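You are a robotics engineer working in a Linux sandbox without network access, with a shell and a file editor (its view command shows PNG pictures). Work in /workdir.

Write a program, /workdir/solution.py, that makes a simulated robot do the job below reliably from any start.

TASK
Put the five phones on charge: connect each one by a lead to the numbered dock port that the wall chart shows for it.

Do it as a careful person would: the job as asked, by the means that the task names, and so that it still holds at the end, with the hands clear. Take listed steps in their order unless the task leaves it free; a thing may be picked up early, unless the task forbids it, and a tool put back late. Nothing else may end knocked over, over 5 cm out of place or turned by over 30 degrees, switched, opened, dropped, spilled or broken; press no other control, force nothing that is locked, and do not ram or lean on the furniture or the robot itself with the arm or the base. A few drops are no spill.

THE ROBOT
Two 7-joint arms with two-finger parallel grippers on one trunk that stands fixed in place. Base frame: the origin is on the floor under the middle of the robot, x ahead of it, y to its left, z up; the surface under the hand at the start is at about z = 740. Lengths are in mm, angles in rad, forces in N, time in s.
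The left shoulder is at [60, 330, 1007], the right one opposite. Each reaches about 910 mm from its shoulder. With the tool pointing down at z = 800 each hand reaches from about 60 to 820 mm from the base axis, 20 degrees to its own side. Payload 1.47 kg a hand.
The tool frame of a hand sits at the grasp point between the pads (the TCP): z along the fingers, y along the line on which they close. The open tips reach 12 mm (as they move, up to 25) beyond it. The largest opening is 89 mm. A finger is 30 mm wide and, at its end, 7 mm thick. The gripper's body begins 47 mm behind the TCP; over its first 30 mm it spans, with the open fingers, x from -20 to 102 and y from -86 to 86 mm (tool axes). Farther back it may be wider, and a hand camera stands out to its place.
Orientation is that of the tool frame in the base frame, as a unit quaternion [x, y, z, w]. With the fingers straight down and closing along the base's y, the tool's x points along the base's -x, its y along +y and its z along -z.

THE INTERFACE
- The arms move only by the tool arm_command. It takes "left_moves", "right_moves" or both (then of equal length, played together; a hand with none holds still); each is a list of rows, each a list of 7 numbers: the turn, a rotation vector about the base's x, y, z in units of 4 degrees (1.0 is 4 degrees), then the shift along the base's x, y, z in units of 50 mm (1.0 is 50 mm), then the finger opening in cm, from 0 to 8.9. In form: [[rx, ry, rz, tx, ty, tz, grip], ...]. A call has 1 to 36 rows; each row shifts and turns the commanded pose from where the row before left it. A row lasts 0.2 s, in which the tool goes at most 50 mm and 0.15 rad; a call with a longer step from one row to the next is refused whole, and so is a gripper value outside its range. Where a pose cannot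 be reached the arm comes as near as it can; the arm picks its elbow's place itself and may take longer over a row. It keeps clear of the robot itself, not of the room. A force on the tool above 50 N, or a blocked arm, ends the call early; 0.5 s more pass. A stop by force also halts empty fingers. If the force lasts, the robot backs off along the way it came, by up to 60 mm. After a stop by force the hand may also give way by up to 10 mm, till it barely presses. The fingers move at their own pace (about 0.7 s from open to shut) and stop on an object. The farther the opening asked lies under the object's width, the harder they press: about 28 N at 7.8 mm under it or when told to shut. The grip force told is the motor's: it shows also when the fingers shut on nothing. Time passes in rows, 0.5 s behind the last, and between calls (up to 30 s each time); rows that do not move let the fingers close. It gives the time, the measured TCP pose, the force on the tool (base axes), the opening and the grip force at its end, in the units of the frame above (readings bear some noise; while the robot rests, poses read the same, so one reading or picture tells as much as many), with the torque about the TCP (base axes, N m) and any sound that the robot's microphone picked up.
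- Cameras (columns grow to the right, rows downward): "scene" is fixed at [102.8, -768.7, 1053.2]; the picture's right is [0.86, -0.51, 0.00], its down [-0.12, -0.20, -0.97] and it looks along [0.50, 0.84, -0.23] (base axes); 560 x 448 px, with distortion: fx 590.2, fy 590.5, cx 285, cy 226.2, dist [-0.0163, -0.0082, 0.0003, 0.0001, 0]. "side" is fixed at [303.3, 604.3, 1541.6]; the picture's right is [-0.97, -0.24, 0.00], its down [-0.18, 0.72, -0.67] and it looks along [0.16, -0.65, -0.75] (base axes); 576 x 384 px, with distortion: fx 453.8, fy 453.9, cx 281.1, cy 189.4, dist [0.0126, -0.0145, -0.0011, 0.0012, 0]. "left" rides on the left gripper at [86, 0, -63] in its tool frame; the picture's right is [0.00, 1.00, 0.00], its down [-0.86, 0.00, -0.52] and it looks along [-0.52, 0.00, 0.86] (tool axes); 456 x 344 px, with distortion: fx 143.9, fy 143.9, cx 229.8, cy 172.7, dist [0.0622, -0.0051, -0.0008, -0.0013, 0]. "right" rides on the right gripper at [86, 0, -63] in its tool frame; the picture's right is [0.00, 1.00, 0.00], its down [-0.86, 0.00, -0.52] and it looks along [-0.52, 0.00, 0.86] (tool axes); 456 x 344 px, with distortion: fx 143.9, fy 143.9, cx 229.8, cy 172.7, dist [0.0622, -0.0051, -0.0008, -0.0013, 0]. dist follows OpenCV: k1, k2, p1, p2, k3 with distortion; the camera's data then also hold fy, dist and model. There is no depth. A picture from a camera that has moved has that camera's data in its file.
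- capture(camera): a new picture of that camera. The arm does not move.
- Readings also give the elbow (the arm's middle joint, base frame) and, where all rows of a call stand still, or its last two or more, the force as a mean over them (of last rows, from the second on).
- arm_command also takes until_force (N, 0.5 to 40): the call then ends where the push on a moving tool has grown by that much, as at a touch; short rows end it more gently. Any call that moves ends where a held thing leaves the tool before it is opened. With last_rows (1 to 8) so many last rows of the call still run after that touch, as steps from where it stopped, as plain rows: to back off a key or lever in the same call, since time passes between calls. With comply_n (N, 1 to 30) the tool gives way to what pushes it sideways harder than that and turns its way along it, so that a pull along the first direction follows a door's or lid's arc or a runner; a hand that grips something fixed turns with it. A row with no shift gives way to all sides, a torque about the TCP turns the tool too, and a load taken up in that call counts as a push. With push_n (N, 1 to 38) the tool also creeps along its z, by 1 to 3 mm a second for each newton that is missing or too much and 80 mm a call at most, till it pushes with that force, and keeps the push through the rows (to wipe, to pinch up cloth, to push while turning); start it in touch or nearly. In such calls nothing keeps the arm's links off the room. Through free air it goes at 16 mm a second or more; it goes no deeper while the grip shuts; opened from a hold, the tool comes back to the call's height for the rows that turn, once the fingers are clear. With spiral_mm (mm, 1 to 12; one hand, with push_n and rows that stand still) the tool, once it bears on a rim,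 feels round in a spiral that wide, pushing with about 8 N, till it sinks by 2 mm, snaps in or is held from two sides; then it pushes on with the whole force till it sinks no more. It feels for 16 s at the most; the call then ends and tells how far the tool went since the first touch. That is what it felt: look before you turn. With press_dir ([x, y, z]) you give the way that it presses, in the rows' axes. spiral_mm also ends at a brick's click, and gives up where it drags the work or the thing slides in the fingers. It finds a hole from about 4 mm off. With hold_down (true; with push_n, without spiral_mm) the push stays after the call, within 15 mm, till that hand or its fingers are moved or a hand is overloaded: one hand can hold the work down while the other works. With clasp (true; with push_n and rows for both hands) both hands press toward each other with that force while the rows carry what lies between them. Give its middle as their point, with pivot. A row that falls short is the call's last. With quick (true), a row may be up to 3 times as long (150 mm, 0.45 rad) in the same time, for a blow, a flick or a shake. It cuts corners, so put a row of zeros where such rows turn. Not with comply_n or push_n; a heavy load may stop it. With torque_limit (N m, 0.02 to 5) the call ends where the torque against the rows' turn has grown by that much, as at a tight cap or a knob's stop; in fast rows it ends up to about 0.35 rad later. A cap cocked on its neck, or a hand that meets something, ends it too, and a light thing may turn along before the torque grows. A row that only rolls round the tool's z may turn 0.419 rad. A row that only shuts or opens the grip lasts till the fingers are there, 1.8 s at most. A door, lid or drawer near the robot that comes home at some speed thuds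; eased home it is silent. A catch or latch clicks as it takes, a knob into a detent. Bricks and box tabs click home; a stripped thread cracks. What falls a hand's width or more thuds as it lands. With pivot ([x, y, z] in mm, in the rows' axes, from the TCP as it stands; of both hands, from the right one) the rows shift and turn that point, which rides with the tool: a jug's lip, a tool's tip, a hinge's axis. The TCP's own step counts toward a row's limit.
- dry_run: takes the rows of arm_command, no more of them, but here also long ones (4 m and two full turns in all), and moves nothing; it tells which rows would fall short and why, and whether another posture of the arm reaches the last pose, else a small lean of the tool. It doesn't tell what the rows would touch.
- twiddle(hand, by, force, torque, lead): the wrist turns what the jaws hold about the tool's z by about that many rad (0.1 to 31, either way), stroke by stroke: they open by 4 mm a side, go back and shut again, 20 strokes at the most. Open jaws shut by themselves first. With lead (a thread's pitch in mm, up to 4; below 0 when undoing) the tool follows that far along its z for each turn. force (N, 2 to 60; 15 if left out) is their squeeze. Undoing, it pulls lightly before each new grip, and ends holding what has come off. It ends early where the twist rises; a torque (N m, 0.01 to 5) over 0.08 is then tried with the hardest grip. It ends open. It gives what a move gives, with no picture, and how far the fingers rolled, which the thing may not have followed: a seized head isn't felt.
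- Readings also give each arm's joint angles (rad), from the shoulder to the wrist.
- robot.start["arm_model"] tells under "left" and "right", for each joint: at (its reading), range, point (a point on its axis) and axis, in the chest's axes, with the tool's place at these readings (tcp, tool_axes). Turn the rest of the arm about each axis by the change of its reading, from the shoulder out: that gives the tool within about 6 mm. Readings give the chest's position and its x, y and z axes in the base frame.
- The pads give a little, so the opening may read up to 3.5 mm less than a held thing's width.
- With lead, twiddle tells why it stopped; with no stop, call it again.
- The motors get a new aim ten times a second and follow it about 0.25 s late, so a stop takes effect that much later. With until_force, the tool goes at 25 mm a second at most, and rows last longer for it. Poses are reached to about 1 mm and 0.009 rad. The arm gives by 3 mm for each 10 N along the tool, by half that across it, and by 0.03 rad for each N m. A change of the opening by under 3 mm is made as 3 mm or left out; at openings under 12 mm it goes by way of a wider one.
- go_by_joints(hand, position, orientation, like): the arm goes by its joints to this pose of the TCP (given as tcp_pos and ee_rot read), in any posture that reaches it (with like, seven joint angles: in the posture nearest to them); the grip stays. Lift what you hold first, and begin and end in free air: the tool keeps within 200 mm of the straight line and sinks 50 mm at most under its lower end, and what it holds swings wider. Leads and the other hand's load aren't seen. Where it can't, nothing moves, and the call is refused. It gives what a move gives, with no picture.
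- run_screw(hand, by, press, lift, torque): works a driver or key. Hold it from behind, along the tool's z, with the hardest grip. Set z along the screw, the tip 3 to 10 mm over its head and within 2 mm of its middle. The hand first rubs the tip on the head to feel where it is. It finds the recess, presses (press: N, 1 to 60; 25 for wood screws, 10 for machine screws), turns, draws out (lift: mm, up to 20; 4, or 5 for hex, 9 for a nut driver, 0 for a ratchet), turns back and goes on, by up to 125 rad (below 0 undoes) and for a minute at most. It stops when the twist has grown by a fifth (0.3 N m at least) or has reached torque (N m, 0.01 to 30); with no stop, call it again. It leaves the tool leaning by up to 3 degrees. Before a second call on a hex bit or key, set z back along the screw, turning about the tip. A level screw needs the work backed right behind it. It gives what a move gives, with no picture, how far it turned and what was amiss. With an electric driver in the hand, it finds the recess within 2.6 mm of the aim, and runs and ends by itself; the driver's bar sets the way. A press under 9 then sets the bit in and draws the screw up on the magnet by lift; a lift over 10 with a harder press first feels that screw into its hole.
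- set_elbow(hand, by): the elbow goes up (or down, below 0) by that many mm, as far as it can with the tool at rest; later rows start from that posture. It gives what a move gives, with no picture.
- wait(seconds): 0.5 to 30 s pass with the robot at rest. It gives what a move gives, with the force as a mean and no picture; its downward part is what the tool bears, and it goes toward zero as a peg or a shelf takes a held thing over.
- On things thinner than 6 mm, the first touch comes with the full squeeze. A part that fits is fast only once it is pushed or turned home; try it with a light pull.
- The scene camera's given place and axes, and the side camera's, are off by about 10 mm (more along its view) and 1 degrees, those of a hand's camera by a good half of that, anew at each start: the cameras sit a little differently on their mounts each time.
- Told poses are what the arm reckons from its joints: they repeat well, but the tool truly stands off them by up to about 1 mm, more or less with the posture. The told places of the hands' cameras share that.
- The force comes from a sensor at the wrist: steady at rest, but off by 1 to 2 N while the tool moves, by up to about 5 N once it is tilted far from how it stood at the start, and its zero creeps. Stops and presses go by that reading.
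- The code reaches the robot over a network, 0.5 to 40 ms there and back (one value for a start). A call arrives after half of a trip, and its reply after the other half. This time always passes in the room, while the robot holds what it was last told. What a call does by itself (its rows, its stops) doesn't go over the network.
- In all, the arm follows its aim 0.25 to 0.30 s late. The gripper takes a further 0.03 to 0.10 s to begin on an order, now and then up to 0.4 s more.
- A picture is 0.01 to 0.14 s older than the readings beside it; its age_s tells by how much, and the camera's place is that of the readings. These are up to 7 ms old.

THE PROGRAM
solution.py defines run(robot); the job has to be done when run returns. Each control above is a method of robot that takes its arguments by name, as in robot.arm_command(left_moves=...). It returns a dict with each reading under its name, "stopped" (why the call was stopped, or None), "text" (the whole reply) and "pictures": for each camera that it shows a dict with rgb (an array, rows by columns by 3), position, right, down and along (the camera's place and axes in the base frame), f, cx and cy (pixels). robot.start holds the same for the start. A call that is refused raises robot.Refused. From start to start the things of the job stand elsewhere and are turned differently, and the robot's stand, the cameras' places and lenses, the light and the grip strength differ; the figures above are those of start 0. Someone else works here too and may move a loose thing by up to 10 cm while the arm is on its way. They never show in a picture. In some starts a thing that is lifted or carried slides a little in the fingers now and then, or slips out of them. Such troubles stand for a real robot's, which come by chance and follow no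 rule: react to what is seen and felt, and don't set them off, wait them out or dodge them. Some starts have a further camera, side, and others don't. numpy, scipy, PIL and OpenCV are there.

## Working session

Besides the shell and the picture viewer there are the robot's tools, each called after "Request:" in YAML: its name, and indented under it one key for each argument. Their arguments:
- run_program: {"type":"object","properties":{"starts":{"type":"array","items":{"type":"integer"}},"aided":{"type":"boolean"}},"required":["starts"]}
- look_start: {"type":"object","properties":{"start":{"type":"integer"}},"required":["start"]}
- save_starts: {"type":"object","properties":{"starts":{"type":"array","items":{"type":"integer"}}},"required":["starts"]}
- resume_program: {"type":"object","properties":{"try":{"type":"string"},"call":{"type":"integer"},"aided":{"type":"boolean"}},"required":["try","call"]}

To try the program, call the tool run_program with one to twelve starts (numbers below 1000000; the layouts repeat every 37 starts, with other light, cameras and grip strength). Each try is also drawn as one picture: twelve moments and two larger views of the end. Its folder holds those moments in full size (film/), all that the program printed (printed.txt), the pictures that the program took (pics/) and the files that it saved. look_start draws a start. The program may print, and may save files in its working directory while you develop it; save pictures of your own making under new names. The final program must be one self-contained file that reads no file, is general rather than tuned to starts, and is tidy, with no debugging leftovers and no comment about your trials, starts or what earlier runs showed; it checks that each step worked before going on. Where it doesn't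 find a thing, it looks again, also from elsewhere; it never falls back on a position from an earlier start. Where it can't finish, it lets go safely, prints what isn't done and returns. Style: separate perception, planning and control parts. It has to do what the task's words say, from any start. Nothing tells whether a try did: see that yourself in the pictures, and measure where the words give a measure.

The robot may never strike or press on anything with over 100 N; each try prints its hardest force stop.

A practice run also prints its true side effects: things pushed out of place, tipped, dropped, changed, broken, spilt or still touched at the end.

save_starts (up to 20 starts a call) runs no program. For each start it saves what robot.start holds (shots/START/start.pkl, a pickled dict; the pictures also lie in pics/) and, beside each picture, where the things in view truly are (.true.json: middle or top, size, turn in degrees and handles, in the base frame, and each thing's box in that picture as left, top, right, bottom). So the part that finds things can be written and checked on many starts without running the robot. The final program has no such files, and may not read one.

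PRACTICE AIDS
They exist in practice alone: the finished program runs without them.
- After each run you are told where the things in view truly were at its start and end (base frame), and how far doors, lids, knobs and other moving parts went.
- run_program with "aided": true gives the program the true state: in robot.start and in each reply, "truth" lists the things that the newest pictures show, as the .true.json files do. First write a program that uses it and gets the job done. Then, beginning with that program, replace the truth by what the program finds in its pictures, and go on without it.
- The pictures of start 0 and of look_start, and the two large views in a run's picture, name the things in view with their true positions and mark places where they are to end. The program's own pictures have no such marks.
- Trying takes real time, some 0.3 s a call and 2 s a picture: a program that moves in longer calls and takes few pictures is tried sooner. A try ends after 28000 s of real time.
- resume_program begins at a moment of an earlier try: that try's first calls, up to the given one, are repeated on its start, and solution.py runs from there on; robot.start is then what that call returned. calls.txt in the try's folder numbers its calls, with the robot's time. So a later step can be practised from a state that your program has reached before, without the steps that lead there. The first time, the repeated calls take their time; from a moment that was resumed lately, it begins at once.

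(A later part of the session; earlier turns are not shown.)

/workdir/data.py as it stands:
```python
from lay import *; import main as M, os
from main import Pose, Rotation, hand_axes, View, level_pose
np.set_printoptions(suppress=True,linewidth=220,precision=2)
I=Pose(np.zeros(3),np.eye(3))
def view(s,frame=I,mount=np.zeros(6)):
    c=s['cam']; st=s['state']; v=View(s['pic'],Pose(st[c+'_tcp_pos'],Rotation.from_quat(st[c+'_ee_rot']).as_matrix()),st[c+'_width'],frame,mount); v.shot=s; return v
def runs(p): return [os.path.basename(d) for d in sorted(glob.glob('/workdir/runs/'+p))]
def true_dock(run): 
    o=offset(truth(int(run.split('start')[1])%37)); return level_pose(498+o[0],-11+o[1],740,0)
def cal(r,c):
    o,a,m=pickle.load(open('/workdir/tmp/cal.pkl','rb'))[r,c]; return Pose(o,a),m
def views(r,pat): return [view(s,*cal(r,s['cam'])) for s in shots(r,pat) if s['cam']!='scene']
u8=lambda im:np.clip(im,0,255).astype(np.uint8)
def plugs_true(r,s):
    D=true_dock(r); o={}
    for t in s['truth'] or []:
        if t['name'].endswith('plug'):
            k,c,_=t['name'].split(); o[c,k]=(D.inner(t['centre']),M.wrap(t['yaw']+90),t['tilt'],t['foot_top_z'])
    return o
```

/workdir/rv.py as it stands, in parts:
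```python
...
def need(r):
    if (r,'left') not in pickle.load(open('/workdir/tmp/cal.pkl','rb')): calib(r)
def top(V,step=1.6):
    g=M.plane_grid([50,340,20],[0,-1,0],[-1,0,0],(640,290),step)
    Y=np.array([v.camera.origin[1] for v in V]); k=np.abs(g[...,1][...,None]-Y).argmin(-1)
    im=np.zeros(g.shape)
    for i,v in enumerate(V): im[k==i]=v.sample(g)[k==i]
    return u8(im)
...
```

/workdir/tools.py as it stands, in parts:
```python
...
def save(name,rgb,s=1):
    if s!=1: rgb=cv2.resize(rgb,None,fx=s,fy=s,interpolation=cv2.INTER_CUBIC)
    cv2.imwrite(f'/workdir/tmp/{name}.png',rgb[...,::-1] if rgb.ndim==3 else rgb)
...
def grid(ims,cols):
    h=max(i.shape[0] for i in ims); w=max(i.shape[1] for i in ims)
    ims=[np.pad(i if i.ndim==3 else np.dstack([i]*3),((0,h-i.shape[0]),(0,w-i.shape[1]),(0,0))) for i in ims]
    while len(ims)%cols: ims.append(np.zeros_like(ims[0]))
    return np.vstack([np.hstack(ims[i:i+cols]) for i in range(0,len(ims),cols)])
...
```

```bash
cd /workdir && cat src/45_plugs.py src/30_view.py src/20_geometry.py
```

```text
# ======================================================================================
# Perception: plugs and cords on the table
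# ======================================================================================

@dataclass
class Plug:
    """A loose plug. `fit` tells how well the picture bears it out, up to 1."""
    lead: Lead
    kind: PlugKind
    centre: np.ndarray
    yaw: float
    on_edge: bool = False
    fit: float = 0.0
    support: float = 0.0

    @property
    def width(self):
        return self.kind.height if self.on_edge else self.kind.width

    @property
    def height(self):
        return self.kind.width if self.on_edge else self.kind.height

    @property
    def pose(self):
        return level_pose(*self.centre[:2], 0, self.yaw)


def colour_gap(rgb, colour, shades):
    """How far each pixel is from the nearest shade of a colour."""
    colour = np.float32(colour)
    shade = np.clip(rgb @ colour / (colour @ colour), *shades)
    return np.linalg.norm(rgb - shade[..., None] * colour, axis=-1)


def disc(radius):
    return cv2.getStructuringElement(cv2.MORPH_ELLIPSE, (2 * round(radius) + 1,) * 2)


def without_specks(mask, least):
    parts, _ = ndimage.label(mask, np.ones((3, 3)))
    return mask & (np.bincount(parts.ravel())[parts] >= least)


def box_corners(low, high):
    return np.stack(np.meshgrid(*zip(low, high)), axis=-1).reshape(-1, 3)


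class TablePatch:
    """One view laid flat on the table: rows run along x, columns along y.

    `evidence` holds, for each lead and for metal, a map that is near 1 on it, near -1 on bare
    table, and near 0 where something else is in the way.
    """

    LEVEL = 4.5

    def __init__(self, view, low, high, step, hidden=()):
        self.eye, self.low, self.step = view.camera.origin, np.array(low, float), step
        self.grid = plane_grid([*low, self.LEVEL], [0, 1, 0], [1, 0, 0], (high[1] - low[1], high[0] - low[0]), step)
        rgb = view.sample(self.grid)
        seen = view.shows(self.grid) & (self.grid[..., 0] < -2)
        for corners in hidden:
            cover = np.zeros(seen.shape, np.uint8)
            cv2.fillConvexPoly(cover, cv2.convexHull(np.int32(self.cell(self.cast(corners)))), 1)
            seen &= cover == 0
        self.colour = rgb / self._table_colour(rgb, seen)

        table = colour_gap(self.colour, (1, 1, 1), TABLE_SHADES)
        gaps = {lead: colour_gap(self.colour, lead.colour, lead.shades) for lead in LEADS}
        nearest = np.min(list(gaps.values()), axis=0)
        strange = (table > 0.08) | (nearest < table)
        bulky = cv2.morphologyEx(np.uint8(strange & seen), cv2.MORPH_OPEN, disc(16 / step))
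        self.known = seen & (cv2.dilate(bulky, disc(4 / step)) == 0)
        self.bluish = seen & (self.colour[..., 0] < 0.65 * self.colour[..., 1]) & (self.colour[..., 2] > 0.5)
        self.taken = without_specks(self.known & (nearest < table), 40 / step ** 2)
        gaps["metal"] = colour_gap(self.colour, METAL_COLOUR, METAL_SHADES)
        self.evidence = {}
        for name, gap in gaps.items():
            own = np.clip(1.5 * (table - gap) / (table + gap + 0.01), -1, 1)
            other = (nearest < 0.5 * table) & (gap > nearest + 0.05)
            self.evidence[name] = np.float32(np.where(self.known, np.where(other, -0.4, own), -0.1))

    def _table_colour(self, rgb, seen):
        """The colour that the bare table has in each place."""
        near = (seen & (np.linalg.norm(self.grid[..., :2] - self.eye[:2], axis=-1) < 150)
                & (np.abs(self.grid[..., 1] - PHONE_Y.mean()) < (BAYS + 1) * PITCH / 2) & (self.grid[..., 0] > -250))
        typical = np.median(rgb[near if near.any() else np.ones_like(seen)], axis=0)
        bare = np.float32(seen & (colour_gap(rgb / typical, (1, 1, 1), (0.7, 1.25)) < 0.045))
        bare = cv2.erode(bare, disc(1.5 / self.step))
        size = (round(30 / self.step),) * 2
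        weight = cv2.blur(cv2.blur(bare, size), size)[..., None]
        return (cv2.blur(cv2.blur(rgb * bare[..., None], size), size) + 0.01 * typical) / (weight + 0.01)

    def cast(self, points):
        """Where the camera sees points of the room against this patch."""
        ray = np.asarray(points, float) - self.eye
        return self.eye + ray * ((self.LEVEL - self.eye[2]) / ray[..., 2:])

    def cell(self, points):
        return np.float32((points[..., 1::-1] - self.low[::-1]) / self.step)

    def clutter(self, plug, cord=()):
        """What else lies on the table, or above it, besides this plug and this stretch of cord."""
        own = np.zeros(self.taken.shape, np.uint8)
        if len(cord):
            cv2.polylines(own, [np.int32(self.cell(cord).round())], False, 1, round(7.5 / self.step))
        eye = plug.pose.inner(self.eye)
        for _, start, end, half in plug_boxes(plug.kind, plug.on_edge, eye[:2] / eye[2]):
            corners = plug.pose.outer(box_corners([start - 2.5, -half - 2.5, 0], [end + 2.5, half + 2.5, 0]))
            cv2.fillConvexPoly(own, cv2.convexHull(np.int32(self.cell(corners).round())), 1)
        return self.taken & (own == 0)

    def sample(self, image, points, outside=0.0):
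        cells = self.cell(points)
        return cv2.remap(np.float32(image), cells[..., 0], cells[..., 1], cv2.INTER_LINEAR, borderValue=outside)


def plug_boxes(kind, on_edge, slant):
    """The plug's outline as boxes (is metal, from, to, half width), seen at a slant (along, across)."""
    width, height = (kind.height, kind.width) if on_edge else (kind.width, kind.height)
    tip_width, tip_height = (kind.tip_height, kind.tip_width) if on_edge else (kind.tip_width, kind.tip_height)
    along, across = np.abs(slant) / 2
    rear, front = kind.rear - along * height, kind.front + along * height
    relief = min(kind.rear - RELIEF_LENGTH, rear - 1)
    return [(False, rear, front, width / 2 + across * height),
            (False, relief, rear, RELIEF_WIDTH / 2),
            (False, relief - 9, relief, CORD_WIDTH / 2),
            (True, front, max(kind.tip + along * tip_height, front + 1), tip_width / 2 + across * tip_height)]


def fit_plug(patch, lead, shapes, centre, yaws, reach, step):
    """For each shape (kind, on edge), the place within reach of `centre` that the patch best bears out."""
    count, margin = round(reach / step), round(36 / step)
    side = (2 * (count + margin) + 1) * step
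    best = {}
    for yaw in yaws:
        frame = level_pose(*centre[:2], 0, yaw)
        grid = frame.outer(plane_grid([(step - side) / 2] * 2 + [0], [0, 1, 0], [1, 0, 0], (side, side), step))
        sums = [cv2.integral(patch.sample(patch.evidence[name], grid, -0.1)) for name in (lead, "metal")]
        eye = frame.inner(patch.eye)
        for kind, on_edge in shapes:
            support, area = 0.0, 0.0
            for metal, start, end, half in plug_boxes(kind, on_edge, eye[:2] / eye[2]):
                first, last = (margin + round(place / step + 0.5) for place in (start, end))
                right, left = margin - round(half / step - 0.5), margin + round(half / step - 0.5) + 1
                corners = [sums[metal][row:row + 2 * count + 1, column:column + 2 * count + 1]
                           for row in (first, last) for column in (right, left)]
                weight = step ** 2 * (0.6 if metal else 1.0)
                support = support + weight * (corners[0] - corners[1] - corners[2] + corners[3])
                area += weight * (last - first) * (left - right)
            row, column = np.unravel_index(support.argmax(), support.shape)
            found = float(support[row, column])
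            if (kind, on_edge) not in best or found > best[kind, on_edge].support:
                place = frame.outer([(row - count) * step, (column - count) * step, 0])
                best[kind, on_edge] = Plug(lead, kind, place, float(wrap(yaw)), on_edge, found / area, found)
    return list(best.values())


def plug_spots(patch, lead):
    """Places where the lead's colour is thicker than a cord, the best first."""
    size = round(8 / patch.step) | 1
    thick = cv2.blur(cv2.blur(patch.evidence[lead], (size, size)), (size, size))
    peaks = (thick == cv2.dilate(thick, disc(14 / patch.step))) & (thick > 0.1)
    return patch.grid[peaks][np.argsort(-thick[peaks])][:5]


def find_plugs(patch, lead, shapes):
    """For each place that may hold a plug of this lead, the best fit of each shape."""
    found = []
    for spot in plug_spots(patch, lead):
        rough = max(fit_plug(patch, lead, shapes, spot, np.arange(0, 360, 10), 10, 1.0), key=lambda plug: plug.support)
        found.append(fit_plug(patch, lead, shapes, rough.centre, rough.yaw + np.arange(-10, 11, 2), 5, 0.5))
    return found


def joined_plug_corners(kind, socket):
    """The corners of the room that a plug takes up in its socket."""
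    back = kind.travel - kind.tip + kind.rear - RELIEF_LENGTH
    half = np.array([0, kind.width / 2 + 3, kind.height / 2 + 2])
    return box_corners(socket - half + [back, 0, 0], socket + half)


def locate_ends(patches, lead, expected, doubted=()):
    """The likeliest places of a lead's loose plugs, by kind. A plug that doesn't show is left out.

    `expected` maps each kind to the plug as last known, or to None. Places in `doubted` count less.
    """
    options = {kind: [(0.0, None)] for kind in expected}
    for patch in patches:
        for fits in find_plugs(patch, lead, [(kind, False) for kind in expected]):
            for plug in fits:
                slant = np.linalg.norm(plug.centre[:2] - patch.eye[:2]) / patch.eye[2]
                before = expected[plug.kind]
                moved = 0.0 if before is None else np.linalg.norm(plug.centre - before.centre)
                doubts = sum(np.linalg.norm(plug.centre - place) < 10 for place in doubted)
                value = plug.support / (1 + slant ** 2) * np.interp(moved, [10, 60], [1, 0.7]) * 0.5 ** doubts
                if plug.fit > 0.22:
                    options[plug.kind].append((value, plug))

    def worth(choice):
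        plugs = [plug for _, plug in choice if plug is not None]
        apart = len(plugs) < 2 or np.linalg.norm(plugs[0].centre - plugs[1].centre) > 9
        return sum(value for value, _ in choice) if apart else -1.0

    return {plug.kind: plug for _, plug in max(product(*options.values()), key=worth) if plug is not None}


def measure_plug(patch, rough):
    """A plug that is roughly known, measured in a close view; it may turn out to lie on its edge."""
    kind = rough.kind
    shapes = [(kind, False)] + [(kind, True)] * (kind.width != kind.height)
    fits = fit_plug(patch, rough.lead, shapes, rough.centre, rough.yaw + np.arange(-5, 5.1, 1), 4, 0.25)
    return max(fits, key=lambda fit: fit.support)


def trace_cord(patch, plug, length=130.0, step=4.0):
    """Points along the cord from the plug's relief on, for as far as it can be followed."""
    paths = plug.pose.outer([[[plug.kind.rear - RELIEF_LENGTH, 0, 0]]])
    yaws, scores = np.array([plug.yaw + 180.0]), np.zeros(1)
    bends = np.arange(-16.0, 16.1, 4.0)
    for _ in range(round(length / step)):
        yaws = (yaws[:, None] + bends).ravel()
        paths = np.repeat(paths, len(bends), axis=0)
        ends = paths[:, -1:] + step * np.c_[np.cos(np.radians(yaws)), np.sin(np.radians(yaws)), 0 * yaws][:, None]
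        scores = (scores[:, None] - (bends / 16) ** 2).ravel() + patch.sample(patch.evidence[plug.lead], ends)[:, 0]
        best = np.argsort(-scores)[:150]
        paths, yaws, scores = np.concatenate([paths, ends], axis=1)[best], yaws[best], scores[best]
    seen = np.cumsum(patch.sample(patch.evidence[plug.lead], paths[:1])[0] - 0.05)
    return paths[0, :int(seen.argmax()) + 1]

# ======================================================================================
# Perception: cameras
# ======================================================================================

CAMERA_IN_HAND = np.array([86.3, 0.0, -62.9])


def plane_grid(origin, across, down, size, step):
    """Points of a plane, rows by columns by 3, starting at its origin."""
    columns, rows = (np.arange(round(length / step)) * step for length in size)
    return (np.asarray(origin, float) + columns[None, :, None] * np.asarray(across, float)
            + rows[:, None, None] * np.asarray(down, float))


class View:
    """A picture of a hand's camera, with the means to look up points of the room in it."""

    def __init__(self, picture, hand_in_base, opening, frame, mount):
        self.rgb = picture["rgb"].astype(np.float32)
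        self.grey = self.rgb.mean(axis=2)
        self.focal = np.array([picture["f"], picture.get("fy", picture["f"])])
        self.centre = np.array([picture["cx"], picture["cy"]])
        self.distortion = np.array(picture.get("dist", np.zeros(5)), float)
        self.hand_in_base, self.opening = hand_in_base, opening
        told = np.array([picture["right"], picture["down"], picture["along"]]).T
        self.told_axes = hand_in_base.axes.T @ Rotation.from_matrix(told).as_matrix()
        self.place(frame, mount)

    def place(self, frame, mount):
        """Work in this frame, with this error of the mount (shift and turn in the hand's axes)."""
        tweak = Rotation.from_rotvec(np.radians(mount[3:])).as_matrix()
        self.hand = frame.inverse() @ self.hand_in_base
        self.camera = self.hand @ Pose(CAMERA_IN_HAND + mount[:3], tweak @ self.told_axes)
        return self

    def project(self, points):
        ray = self.camera.inner(points)
        depth = np.maximum(ray[..., 2], 1e-3)
        x, y = ray[..., 0] / depth, ray[..., 1] / depth
        k1, k2, p1, p2, k3 = self.distortion
        r2 = np.minimum(x * x + y * y, 6.0)
        gain = 1 + r2 * (k1 + r2 * (k2 + r2 * k3))
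        bent = np.stack([x * gain + 2 * p1 * x * y + p2 * (r2 + 2 * x * x),
                         y * gain + 2 * p2 * x * y + p1 * (r2 + 2 * y * y)], axis=-1)
        return bent * self.focal + self.centre

    def sample(self, points, image=None):
        """The picture (or an image of its size) at a grid of points."""
        pixels = self.project(points).clip(-10, 5000).astype(np.float32)
        return cv2.remap(self.rgb if image is None else image, pixels[..., 0], pixels[..., 1],
                         cv2.INTER_LINEAR, borderMode=cv2.BORDER_REPLICATE)

    def shows(self, points):
        """Which points lie in the picture and aren't hidden by the gripper."""
        pixels = self.project(points)
        inside = ((pixels > 2) & (pixels < np.array(self.grey.shape[::-1]) - 3)).all(axis=-1)
        eye = self.hand.inner(self.camera.origin)
        ray = self.hand.inner(points) - eye
        reach = (FINGER_WIDTH / 2 - eye[0]) / np.minimum(ray[..., 0], -1e-6)
        y, z = eye[1] + reach * ray[..., 1], eye[2] + reach * ray[..., 2]
        outline = np.interp(FINGER_LENGTH - z + 2, *FINGER_PROFILE, right=400) + 4
        return inside & ~((z < FINGER_LENGTH + 2) & (np.abs(y) < self.opening / 2 + outline))


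def find_edges(view, points, normals, along, reach):
    """Where the picture turns from dark to light near each point, on the way along its normal."""
    pixels = view.project(points)
    tangent = view.project(points + 0.5 * along) - pixels
    across = tangent[:, ::-1] * [-1, 1] / np.linalg.norm(tangent, axis=1)[:, None]
    across *= np.sign(((view.project(points + 0.5 * normals) - pixels) * across).sum(axis=1))[:, None]
    steps = np.arange(-reach - 2, reach + 2.01, 0.25)
    line = pixels[:, None] + steps[None, :, None] * across[:, None]
    profile = ndimage.map_coordinates(view.grey, [line[..., 1], line[..., 0]], order=3, mode="nearest")
    slope = 4 * ndimage.gaussian_filter1d(profile, 2.0, axis=1, order=1)
    best = slope[:, 8:-8].argmax(axis=1) + 8
    before, peak, after = (slope[np.arange(len(best)), best + k] for k in (-1, 0, 1))
    offset = steps[best] + 0.125 * (before - after) / np.minimum(before - 2 * peak + after, -1e-6)
    good = (peak > 0.08 * np.median(view.grey)) & (best > 8) & (best < len(steps) - 9)
    return pixels + offset[:, None] * across, across, good


# ======================================================================================
# Geometry
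# ======================================================================================

UP = np.array([0.0, 0.0, 1.0])


def turn(axis, degrees):
    return Rotation.from_euler(axis, degrees, degrees=True).as_matrix()


def heading(yaw):
    return np.array([np.cos(np.radians(yaw)), np.sin(np.radians(yaw)), 0.0])


def wrap(degrees):
    return (degrees + 180.0) % 360.0 - 180.0


def hand_axes(yaw=0.0, tilt=0.0, roll=0.0):
    """Tool axes: fingers down and the camera behind them, then tilted ahead, rolled and yawed."""
    return turn("z", yaw) @ turn("x", roll) @ turn("y", -tilt) @ np.diag([-1.0, 1.0, -1.0])


@dataclass
class Pose:
    """A frame, given by its origin and its axes (columns) in an outer frame."""
    origin: np.ndarray
    axes: np.ndarray

    def __post_init__(self):
        self.origin = np.array(self.origin, float)

    def outer(self, points):
        return np.asarray(points, float) @ self.axes.T + self.origin

    def inner(self, points):
        return (np.asarray(points, float) - self.origin) @ self.axes

    def __matmul__(self, other):
        return Pose(self.outer(other.origin), self.axes @ other.axes)

    def inverse(self):
        return Pose(self.inner(np.zeros(3)), self.axes.T)

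    def shifted(self, by):
        return Pose(self.origin + by, self.axes)

    def at_height(self, z):
        return Pose([*self.origin[:2], z], self.axes)


def level_pose(x, y, z, yaw):
    return Pose([x, y, z], turn("z", yaw))


class Kinematics:
    """One arm's model: finds a posture, elbow out and clear of the joint limits, for a pose."""

    EASY_POSTURE = np.array([-0.5, 0.7, 1.0, 2.2, -0.8, 0.9, -2.0])
    STIFFNESS = np.array([0.0, 0.5, 1.0, 0.0, 0.0, 0.0, 0.0])
    LIMIT_MARGIN = 0.55

    def __init__(self, start, side):
        model = start["arm_model"][side]
        self.chest = Pose(start["chest position"], np.array(start["chest axes"]).T)
        self.at = np.array(model["at"])
        self.axis = np.array(model["axis"]) / np.linalg.norm(model["axis"], axis=1)[:, None]
        self.point = np.array(model["point"])
        self.low, self.high = np.array(model["range"]).T
        self.low[[1, 5]] = 0.0  # shoulder and wrist stay on one side of their singular postures
        axes = Rotation.from_matrix(np.array(model["tool_axes"]).T).as_matrix()
        self.tool = Pose(model["tcp"], axes)

    def _forward(self, joints):
        """The tool's pose and its Jacobian, in the chest's axes."""
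        turns = Rotation.from_rotvec(self.axis * (joints - self.at)[:, None]).as_matrix()
        frame, axes, points = Pose(np.zeros(3), np.eye(3)), [], []
        for rotation, axis, point in zip(turns, self.axis, self.point):
            axes.append(frame.axes @ axis)
            points.append(frame.outer(point))
            frame = frame @ Pose(point - rotation @ point, rotation)
        tool = frame @ self.tool
        return tool, np.vstack([np.cross(axes, tool.origin - points).T, np.transpose(axes)])

    def posture(self, pose):
        """Joint angles for a pose in the base frame and the least room to a limit (rad), or None."""
        goal = self.chest.inverse() @ pose
        weight = np.repeat([0.1, 30.0], 3)

        def crowding(joints):
            return (np.maximum(joints - self.high + self.LIMIT_MARGIN, 0)
                    + np.minimum(joints - self.low - self.LIMIT_MARGIN, 0))

        def residual(joints):
            tool = self._forward(joints)[0]
            miss = np.r_[tool.origin - goal.origin,
                         Rotation.from_matrix(tool.axes @ goal.axes.T).as_rotvec()]
            return np.r_[weight * miss, 0.1 * self.STIFFNESS * (joints - self.EASY_POSTURE),
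                         0.4 * crowding(joints)]

        def jacobian(joints):
            return np.vstack([weight[:, None] * self._forward(joints)[1], np.diag(0.1 * self.STIFFNESS),
                              np.diag(0.4 * (crowding(joints) != 0))])

        for wrist in (-2.0, 1.0):
            seed = np.r_[self.EASY_POSTURE[:6], wrist]
            fit = least_squares(residual, seed, jacobian, bounds=(self.low, self.high), max_nfev=60,
                                ftol=1e-5)
            if np.abs(fit.fun[:6]).max() < 0.1:
                return fit.x, float(np.minimum(fit.x - self.low, self.high - fit.x).min())
        return None
```

```bash
cd /workdir && cat t_plan.py lay.py dev/dbg.py dev/wrap.py sm.py rv.py mk.py; ls runs shots | head -100
```

```text
from data import *
bays=[M.Bay(None,0,w) for w in (9,9.2,9.7,8.7,4.1)]
for n in range(37):
    t=truth(n); o=offset(t); D=np.array([498+o[0],-11+o[1]]); plugs=[]
    for l in M.LEADS:
        for k in (M.WIDE,l.phone_plug):
            p=t[f'{k.name} {l.name} plug']; y=M.wrap(p['yaw']+90)
            plugs.append(M.Plug(l,k,np.r_[np.array(p['centre'][:2])-D,0],y if abs(y)<90 else M.wrap(y+180)))
    T=M.plan_tasks(bays,[1,3,0,4,2],plugs)
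    for x in T: x.plug=[p for p in plugs if p.lead is x.lead and p.kind is x.kind][0]
    out=[]
    for i in range(30):
        x,pl=M.next_step(T)
        if x is None: break
        nm=lambda x:x.lead.name[:2]+x.kind.name[0].upper()
        cov=M.covered_by(x,x.seated_place if pl is None else pl.centre,T)
        out.append((nm(x) if pl is None else nm(x).lower()+f'{pl.centre[1]:.0f}')+''.join('!'+nm(c) for c in cov))
        if pl is None: x.joined=True; x.plug=None
        else: x.plug=pl; x.shifts+=1
    print(n,len(out),*out)
from tools import *
REF={'yellow cased phone':(560,-167),'red cased phone':(582,145),'blue cased phone':(582,249),'screen spray':(262,317),'green cased phone':(582,-63),'orange cased phone':(582,41)}
def offset(t):
    for k in REF:
        if k in t: return np.round((np.array(t[k]['centre'][:2])-REF[k])/50)*50
COL={'white':(200,200,200),'black':(0,0,0),'purple':(130,50,190),'pink':(255,110,160),'grey':(110,110,110)}

np.set_printoptions(suppress=True, linewidth=200, precision=1)
def _true(arm, task):
    t = arm.robot.truth.get(f'{task.kind.name} {task.lead.name} plug')
    return t and (arm.frame.inner(t['centre']), float(wrap(t['yaw'] + 90)), t['tilt'], t['foot_top_z'])
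def DEV(what, *a):
    if what == 'state':
        job = a[0]; arm = job.arms.left; out = []
        for t in job.tasks:
            tr = _true(arm, t); n = t.lead.name[:2] + t.kind.name[0].upper()
            if t.joined: continue
            if t.plug is None: out.append(f'{n} ?{tr and tr[0]}'); continue
            bad = tr and (np.linalg.norm(tr[0][:2] - t.plug.centre[:2]) > 5 or abs(wrap(tr[1] - t.plug.yaw)) > 12)
            out.append(f'{n} {t.plug.centre[0]:.0f},{t.plug.centre[1]:.0f},{t.plug.yaw:.0f}' + (f' WRONG{tr[:2]}' if bad else ''))
        print('STATE', ' | '.join(out))
    elif what == 'after':
        job = a[0]; arm = job.arms.left if job.arms.right.parked else job.arms.right; arm.robot.tag = what; arm.look(); arm.robot.tag = ''
    elif what == 'inspect':
        arm, t, patch = a; tr = _true(arm, t); p = t.plug
        print('INSPECT', patch is not None, p.centre[:2], round(p.yaw), 'EDGE' * p.on_edge, round(p.fit, 2), 'err', *((p.pose.inner(tr[0])[:2], round(wrap(tr[1] - p.yaw)), tr[3]) if tr else ()))
    elif what in ('pre',):
        arm, t = a; arm.robot.tag = what; arm.look(); arm.robot.tag = ''; tr = _true(arm, t)
        if tr: print('HELD', what, arm.pose.inner(tr[0]), tr[1:])


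# ---- development recorder
import sys as _sys, pickle as _pickle, traceback as _tb, time as _time
class _Rec:
    def __init__(s, robot):
        s.r = robot; s.start = robot.start; s.Refused = robot.Refused; s.n = 0; s.calls = 0; s.last = robot.start; s.tag = ''; s.truth = {}
        for t in robot.start.get('truth') or []: s.truth[t['name']] = t
    def __getattr__(s, name):
        f = getattr(s.r, name)
        def call(**k):
            try: r = f(**k)
            except s.Refused as e:
                print('   REFUSED', name, str(e)[:300]); raise
            s.calls += 1
            for t in r.get('truth') or []: s.truth[t['name']] = t
            if name == 'capture':
                s.n += 1; c = k['camera']
                tag = s.tag or _sys._getframe(2).f_code.co_name
                _pickle.dump(dict(pic=r['pictures'][c], truth=r.get('truth'), state={a: b for a, b in s.last.items() if a not in ('pictures', 'text', 'truth')}, cam=c, tag=tag), open(f'shot_{s.n:03d}_{c}_{tag}.pkl', 'wb'))
                print(f'   #{s.calls} shot {s.n} {c} {tag}')
            elif name == 'dry_run': print('   dry', r['text'][:200])
            else:
                s.last = r; h = k.get('hand') or ('left' if 'left_moves' in k else 'right')
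                R = Rotation.from_quat(r[h + '_ee_rot']).as_matrix() @ np.diag([-1., 1, -1])
                ex = [l for l in r['text'].split('\n') if l and not l.startswith(('left_', 'right_', 'chest', 'time_s', 'right joints', 'left joints', 'stops so far'))]
                ex = ['TOUCH' if 'changed by as much' in l else l for l in ex]
                print(f"   #{s.calls} {name[:3]} {h[0]} t{r['time_s']:.0f}", r[h + '_tcp_pos'], Rotation.from_matrix(R).as_euler('ZYX', degrees=True).round(1).tolist(), 'F', r.get(h + '_mean force', r[h + '_contact_force']), 'w', r[h + '_width'], 'q', np.round(r[h + '_joint angles'], 1).tolist() if name != 'arm_command' else round(r[h + '_joint angles'][6], 1), ' | '.join(ex)[:160])
            return r
        return call
_run = globals().get('run')
def run(robot):
    _sys.stdout = open('log.txt', 'w', buffering=1); t0 = _time.time()
    try: (globals().get('dev_run') or _run)(_Rec(robot))
    except Exception: _tb.print_exc(file=_sys.stdout)
    print('REAL', round(_time.time() - t0), 'cpu', round(_time.process_time()))
import sys,glob,re
for d in sorted(glob.glob('/workdir/runs/'+sys.argv[1])):
    print('==',d.split('/')[-1]); out=''
    for l in open(d+'/log.txt'):
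        l=l.rstrip()
        if l.startswith('   #'):
            if 'pop' in l or 'passed its limit' in l or 'out of reach' in l or 'left the' in l or 'thud' in l or 'block' in l: out+=' !!'+l.split()[0]+' '+re.sub(r'.* q (\[.*?\]|\S+) ','',l)[:70]
            continue
        if l.startswith(('dock','cal','chart','HELD')) and '-v' not in sys.argv: continue
        if l.startswith('STATE') and '-s' not in sys.argv:
            w=[x for x in l[6:].split(' | ') if '?' in x]
            if w: out+=' MISSING '+' '.join(w)
            continue
        l=re.sub(r"(\w\w)\w+ lead's (\w)\w+ plug into (phone . from the left|port .)",lambda m:m[1]+m[2].upper() if l.startswith('TASK') else '',l)
        l=re.sub(r'\s+',' ',l).replace('[ ','[').replace(' ]',']').replace('. ',' ').replace('.]',']').replace(' 0]',']').replace('[740.0, 749.0]','').replace('[740.0, 748.0]','').replace('INSPECT True','I').replace('crowding','c').replace('width','w').replace('None','')
        if l.startswith(('TASK','STATE','REAL','Not','Stop','Trace')): print(out); out=l.replace('TASK ','')
        else: out+=' '+l
    print(out)
from data import *
import re,sys
def calib(r):
    out={}
    for c in('left','right'):
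        V=[view(s) for s in shots(r,f'*{c}_calibrate_arm')][-6:]
        F,m,e=M.calibrate(V[:-1],V[-1],true_dock(r)); out[r,c]=(F.origin,F.axes,m)
    p=pickle.load(open('/workdir/tmp/cal.pkl','rb')); p.update(out); pickle.dump(p,open('/workdir/tmp/cal.pkl','wb'))
def need(r):
    if (r,'left') not in pickle.load(open('/workdir/tmp/cal.pkl','rb')): calib(r)
def top(V,step=1.6):
    g=M.plane_grid([50,340,20],[0,-1,0],[-1,0,0],(640,290),step)
    Y=np.array([v.camera.origin[1] for v in V]); k=np.abs(g[...,1][...,None]-Y).argmin(-1)
    im=np.zeros(g.shape)
    for i,v in enumerate(V): im[k==i]=v.sample(g)[k==i]
    return u8(im)
if __name__=='__main__':
    r=runs(sys.argv[1])[-1]; need(r); V=views(r,'*survey'); a,b=int(sys.argv[2]),int(sys.argv[3])
    save('a',grid([top(V[4*i:4*i+4]) for i in range(a,min(b,len(V)//4))],3))
import glob,sys
def source(): return ''.join(open(f).read() for f in sorted(glob.glob('/workdir/src/*.py')))
open('/workdir/main.py','w').write(source())
if len(sys.argv)>1:
    open('/workdir/solution.py','w').write(source()+''.join(open(f'/workdir/dev/{a}.py').read() for a in sys.argv[1:] if a!='final'))
runs:
003_start0
004_start0
005_start0
006_start0
007_start0
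008_start0
009_start0
009_start7
010_start10
011_start58
011_start61
011_start63
011_start68
011_start69
011_start71
012_start0
012_start11
012_start18
012_start3
013_start0
013_start11
013_start18
013_start3

shots:
0
1
10
11
12
13
14
15
16
17
18
19
2
20
21
22
23
24
25
26
27
28
29
3
30
31
32
33
34
35
36
4
5
6
7
8
9
```

```bash
cd /workdir && python mk.py dbg wrap && python t_plan.py | head -40; python sm.py '013_start3'; ls runs/013_start3 runs/013_start3/film
```

```text
0 16 whw312 whS blw208 blS blw104 puW pis-208!grR piw0!puS puS!blW piS piw-104 grW grR!piW piW blW whW
1 16 whw312 whS blw208 blS blw104 puW piw0!puS blW puS piS grw-208 grR whW piw312 grW piW
2 15 whw312 whS blw208 blS blw0 puW puS piw104 piS!blW blw-104!piW grW piW blW grR whW
3 15 whw312 whS blw208 blS blw104 puW piw0!puS puS!blW piS piw-104 grW grR!piW piW blW whW
4 15 whw312 whS blw208 blS blw104 puW piw0!puS puS!blW piS piw-104 grW grR!piW piW blW whW
5 15 whw312 whS blw208 blS blw104 puW piw0!puS piS blW puS grR whW piw312 grW piW
6 16 whw312 whS blw208 blS blw104 puW piw0!puS blW puS piS grw-208!grR grR whW piw312 grW piW
7 15 whw312 whS blw208 blS blw104 puW puS!blW piw0 piS piw-104 grW piW grR blW whW
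8 16 whw312 whS blw208 blS blw104 puW piw0!puS blW puS piS grw-208!grR grR whW piw312 grW piW
9 16 whw312 whS blw208 blS blw104 puW piw0!puS blW puS piS grw-208!grR grR whW piw312 grW piW
10 12 whS blw312 whw208 blS!whW whW puW puS piS grW grR piW blW
11 15 whw312 whS blw208 blS blw104 puW piw0!puS puS!blW piS grR blW whW piw312 grW piW
12 16 whw312 whS blw208 blS blw104 puW piw0!puS piS blW puS grw-208!grR grR whW piw312 grW piW
13 15 whS blw208 blS blw104 puW piw0!puS blW puS piS grw-208!grR grR whW piw312 grW piW
14 13 whw312 whS blS blw104 puW puS!blW piS piw-104 grW piW grR blW whW
15 16 whw312 whS blw208 blS blw104 puW piw0!puS piS blW puS grw-208 grR whW piw312 grW piW
16 15 whw312 whS blw208 blS blw104 puW piw0!puS puS!blW piS piw-104 grW piW grR blW whW
17 15 whw312 whS blw208 blS blw0 puW puS piw104 piS!blW blw-104!piW grW piW blW grR whW
18 16 whw312 whS blw208 blS blw104 puW piw0!puS blW puS piS grw-208!grR grR whW piw312 grW piW
19 15 whS blw208 blS blw104 puW piw0!puS blW puS piS grw-208!grR grR whW piw312 grW piW
20 15 whw312 whS blw208 blS blw104 puW piw0!puS puS!blW piS piw-104 grW piW grR blW whW
21 14 whS whw208 blw312 blS!whW whW puW puS piw0 piS piw-104 grW piW grR blW
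22 15 whw312 whS blw208 blS blw104!puW puW piw0!puS blW puS piS grR!grW whW piw-208 grW piW
23 16 whw312 whS blw208 blS blw104 puW piw0!puS blW puS piS grw-208!grR grR whW piw312 grW piW
24 14 whS blw208 blS puw104!piW piw-104 piS puS grW grR!piW puW blw104 piW blW whW
25 14 whS blw208 blS blw104 puW puS!blW piw0 piS piw-104 grW grR!piW piW blW whW
26 15 whw312 whS puS blW pis-208 piw0!blS puw104 blS!puW piS grR puW whW piw312 grW piW
27 15 whw312 whS blw208 blS blw104 puW piw0!puS blW puS piS grR!grW whW piw312 grW piW
28 16 whw312 whS blw208 blS blw104 puW piw0!puS piS blW puS grw-208!grR grR whW piw312 grW piW
29 16 whw312 whS blw208 blS blw104 puW piw0!puS blW puS piS grw-208!grR grR whW piw312 grW piW
30 15 whw312 whS blw208 blS blw104 puW piw0!puS blW puS piS grR!grW whW piw312 grW piW
31 14 whw312 whS blw208 blS blw104 puW piS piw0!puS blW puS grR!grW whW piW grW
32 14 whS blw208 blS blw104 puW piw0!puS puS!blW piS piw-104 grW piW grR blW whW
33 16 whw312 whS blw208 blS blw104 puW piw0!puS blW puS piS grw-208 grR whW piw312 grW piW
34 16 whw312 whS blw208 blS blw104 puW piS piw0!puS blW puS grw-208!grR grR whW piw312 grW piW
35 15 whw312 whS blw208 blS blw104 puW piw0!puS puS!blW piS piw-104 grW piW grR blW whW
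36 16 whw312 whS blw208 blS blw104 puW piw0!puS blW puS piS grw-208!grR grR whW piw312 grW piW
== 013_start3

whW [-68 312] I [-119.7 303.5] 24 0.95 err [2 0.3] 0  RELAY [-119.7 303.5] to [-68 312] by True [-124.3 301.5] rest 0.9 w 16.0 c 0
blW [-68 208] I [-95.2 156] -22 0.84 err [1.7 0.2] -1  RELAY [-95.2 156] to [-68 208] by True [-99.8 157.9] rest 0.8 w 16.0 c 0
whS  I [-75.8 260.8] 29 0.95 err [1.7 -0.2] 0  GRIP rest 0.9 w 12.4 c 0 SEATED (0, 0) [5.9 0.4 0.1]
blS  I [-115.8 106.6] -26 0.8 err [1 0.5] 0  GRIP rest 1.2 w 12.4 c 0 SEATED (0, 0) [6.9 0 -0.2]
puW [-68 104] I [-58.6 34] 13 0.74 err [1.7] 0  RELAY [-58.6 34] to [-68 104] by True [-63.5 32.9] rest 0.8 w 16.0 c 0
puS  I [-45.9 -18.3] 5 0.75 err [0.8 0.6] 0  GRIP rest 0.9 w 12.4 c 0 SEATED (0, 0) [7.6 0.1 0.2]
piW [-68 0] I [-63.1 -65.6] 15 0.89 err [0 1] 0  RELAY [-63.1 -65.6] to [-68 0] by True [-67.9 -66.8] rest 0.6 w 16.0 c 0
piS  I [-48.7 -117.1] 6 0.86 err [0.2 0.5] 1  GRIP rest 0.4 w 12.4 c 0 SEATED (0, 0) [7.1 -0.4 0.3]
grW [-68 -104] I [-76.9 -176.1] 19 0.85 err [-0.6 0.8] 0  RELAY [-76.9 -176.1] to [-68 -104] by True [-81.7 -177.7] rest 0.4 w 16.0 c 0
grR  I [-56.2 -225.9] 3 0.81 err [1.3 0.2] 0  GRIP rest 0.5 w 8.8 c 0 SEATED (0, 0) [12.8 -0.2 0.1]
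piW  I [-62.8 2] 10 0.89 err [0.9 1.2] 0  GRIP rest 0.5 w 16.0 c 0 SEATED (0, 0) [8.5 0.1 0.2]
grW  I [-62.3 -101.3] 9 0.83 err [-0.1 0.7] -1  GRIP rest 0.4 w 16.0 c 0 SEATED (0, 0) [9.6 -0.3 0.6]
blW  I [-21.5 193.9] -10 0.8 err [-0.8 -0.8] -2  RELAY [-21.5 193.9] to [-68 208] by False [-57.8 200.7] rest 0.9 w 5.6 c 0
blW  I [-67.8 209.2] -7 0.79 err [0.3 0.2] -1 [740.0, 750.0] GRIP rest 0.9 w 16.0 c 0 SEATED (0, 0) [7.3 0.4 0.7]
puW  I [-63.9 105.6] 12 0.71 err [1.4 0.5] 0  RELAY [-63.9 105.6] to [-88 116] by False [-100.1 97.7] rest 0.9 w 2.8 c 1
puW  I [-81.3 124.9] 15 0.6 err [4.9 0.3] 0  RELAY [-81.3 124.9] to [-88 116] by False [-116.9 114.9] rest 0.8 w 3.2 c 0
puW  I [-77.6 124.9] 12 0.55 err [1 0.4] 0  RELAY [-77.6 124.9] to [-108 108] by False [-113.7 116.7] rest 0.9 w 2.8 c 0
whW  INSPECT False [-69.9 311.5] 16 0.88 err [-123.7 -77.6] 71 
whW  I [-168.1 201.1] 87 0.94 err [1.7 -0.6] 0  GRIP rest 0.9 w 16.0 c 0 SEATED (0, 0) [6.2 0.2 0.7]
puW  I [-96.6 126] 27 0.82 err [1 0.1] 0  GRIP rest 1.1 w 16.0 c 0 SEATED (0, 0) [8.6 0.3 0.3]
REAL 679 cpu 15
runs/013_start3:
calls.txt
film
film.png
log.txt
pics
printed.txt
shot_001_left_find_dock.pkl
shot_002_left_find_dock.pkl
shot_003_left_calibrate_arm.pkl
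shot_004_left_calibrate_arm.pkl
shot_005_left_calibrate_arm.pkl
shot_006_left_calibrate_arm.pkl
shot_007_left_calibrate_arm.pkl
shot_008_left_calibrate_arm.pkl
shot_009_right_calibrate_arm.pkl
shot_010_right_calibrate_arm.pkl
shot_011_right_calibrate_arm.pkl
shot_012_right_calibrate_arm.pkl
shot_013_right_calibrate_arm.pkl
shot_014_right_calibrate_arm.pkl
shot_015_right_read_assignment.pkl
shot_016_right_survey.pkl
shot_017_right_survey.pkl
shot_018_left_survey.pkl
shot_019_left_survey.pkl
shot_020_left_inspect.pkl
shot_021_left_after.pkl
shot_022_left_inspect.pkl
shot_023_left_after.pkl
shot_024_left_inspect.pkl
shot_025_left_grip.pkl
shot_026_left_pre.pkl
shot_027_left_after.pkl
shot_028_left_inspect.pkl
shot_029_left_grip.pkl
shot_030_left_pre.pkl
shot_031_left_after.pkl
shot_032_left_inspect.pkl
shot_033_left_after.pkl
shot_034_left_inspect.pkl
shot_035_left_grip.pkl
shot_036_left_pre.pkl
shot_037_left_after.pkl
shot_038_right_inspect.pkl
shot_039_right_after.pkl
shot_040_right_inspect.pkl
shot_041_right_grip.pkl
shot_042_right_pre.pkl
shot_043_right_after.pkl
shot_044_right_inspect.pkl
shot_045_right_after.pkl
shot_046_right_inspect.pkl
shot_047_right_grip.pkl
shot_048_right_pre.pkl
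shot_049_right_after.pkl
shot_050_right_inspect.pkl
shot_051_right_grip.pkl
shot_052_right_pre.pkl
shot_053_right_after.pkl
shot_054_right_inspect.pkl
shot_055_right_grip.pkl
shot_056_right_pre.pkl
shot_057_right_after.pkl
shot_058_left_inspect.pkl
shot_059_left_after.pkl
shot_060_left_inspect.pkl
shot_061_left_grip.pkl
shot_062_left_pre.pkl
shot_063_left_after.pkl
shot_064_left_inspect.pkl
shot_065_left_after.pkl
shot_066_left_inspect.pkl
shot_067_left_after.pkl
shot_068_left_inspect.pkl
shot_069_left_after.pkl
shot_070_left_inspect.pkl
shot_071_left_survey.pkl
shot_072_left_survey.pkl
shot_073_right_survey.pkl
shot_074_right_survey.pkl
shot_075_right_after.pkl
shot_076_left_inspect.pkl
shot_077_left_grip.pkl
shot_078_left_pre.pkl
shot_079_left_after.pkl
shot_080_left_inspect.pkl
shot_081_left_grip.pkl
shot_082_left_pre.pkl
shot_083_left_after.pkl
solution.py

runs/013_start3/film:
00_0s.png
01_25s.png
02_59s.png
03_85s.png
04_110s.png
05_137s.png
06_184s.png
07_230s.png
08_287s.png
09_358s.png
10_467s.png
11_565s.png
```

View /workdir/start0/pics/000_side.png

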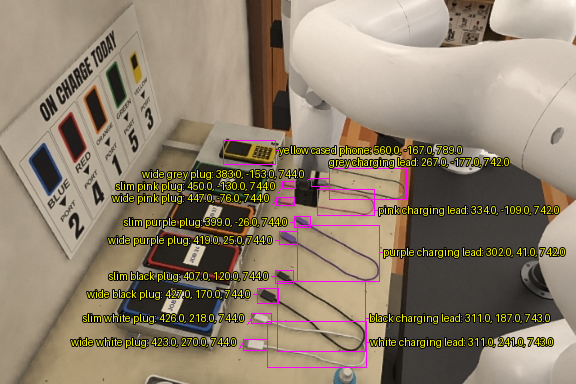

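```bash
cd /workdir && cat data.py; cat runs/013_start3/printed.txt | tail -30; python - <<'E'
from data import *
from rv import *
r=runs('013_start3')[-1]; need(r)
V=views(r,'*survey')
print(len(V))
save('a',grid([top(V[0:4],1.0),top(V[4:8],1.0)],1))
E
```

```text
from lay import *; import main as M, os
from main import Pose, Rotation, hand_axes, View, level_pose
np.set_printoptions(suppress=True,linewidth=220,precision=2)
I=Pose(np.zeros(3),np.eye(3))
def view(s,frame=I,mount=np.zeros(6)):
    c=s['cam']; st=s['state']; v=View(s['pic'],Pose(st[c+'_tcp_pos'],Rotation.from_quat(st[c+'_ee_rot']).as_matrix()),st[c+'_width'],frame,mount); v.shot=s; return v
def runs(p): return [os.path.basename(d) for d in sorted(glob.glob('/workdir/runs/'+p))]
def true_dock(run): 
    o=offset(truth(int(run.split('start')[1])%37)); return level_pose(498+o[0],-11+o[1],740,0)
def cal(r,c):
    o,a,m=pickle.load(open('/workdir/tmp/cal.pkl','rb'))[r,c]; return Pose(o,a),m
def views(r,pat): return [view(s,*cal(r,s['cam'])) for s in shots(r,pat) if s['cam']!='scene']
u8=lambda im:np.clip(im,0,255).astype(np.uint8)
def plugs_true(r,s):
    D=true_dock(r); o={}
    for t in s['truth'] or []:
        if t['name'].endswith('plug'):
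            k,c,_=t['name'].split(); o[c,k]=(D.inner(t['centre']),M.wrap(t['yaw']+90),t['tilt'],t['foot_top_z'])
    return o
8
```

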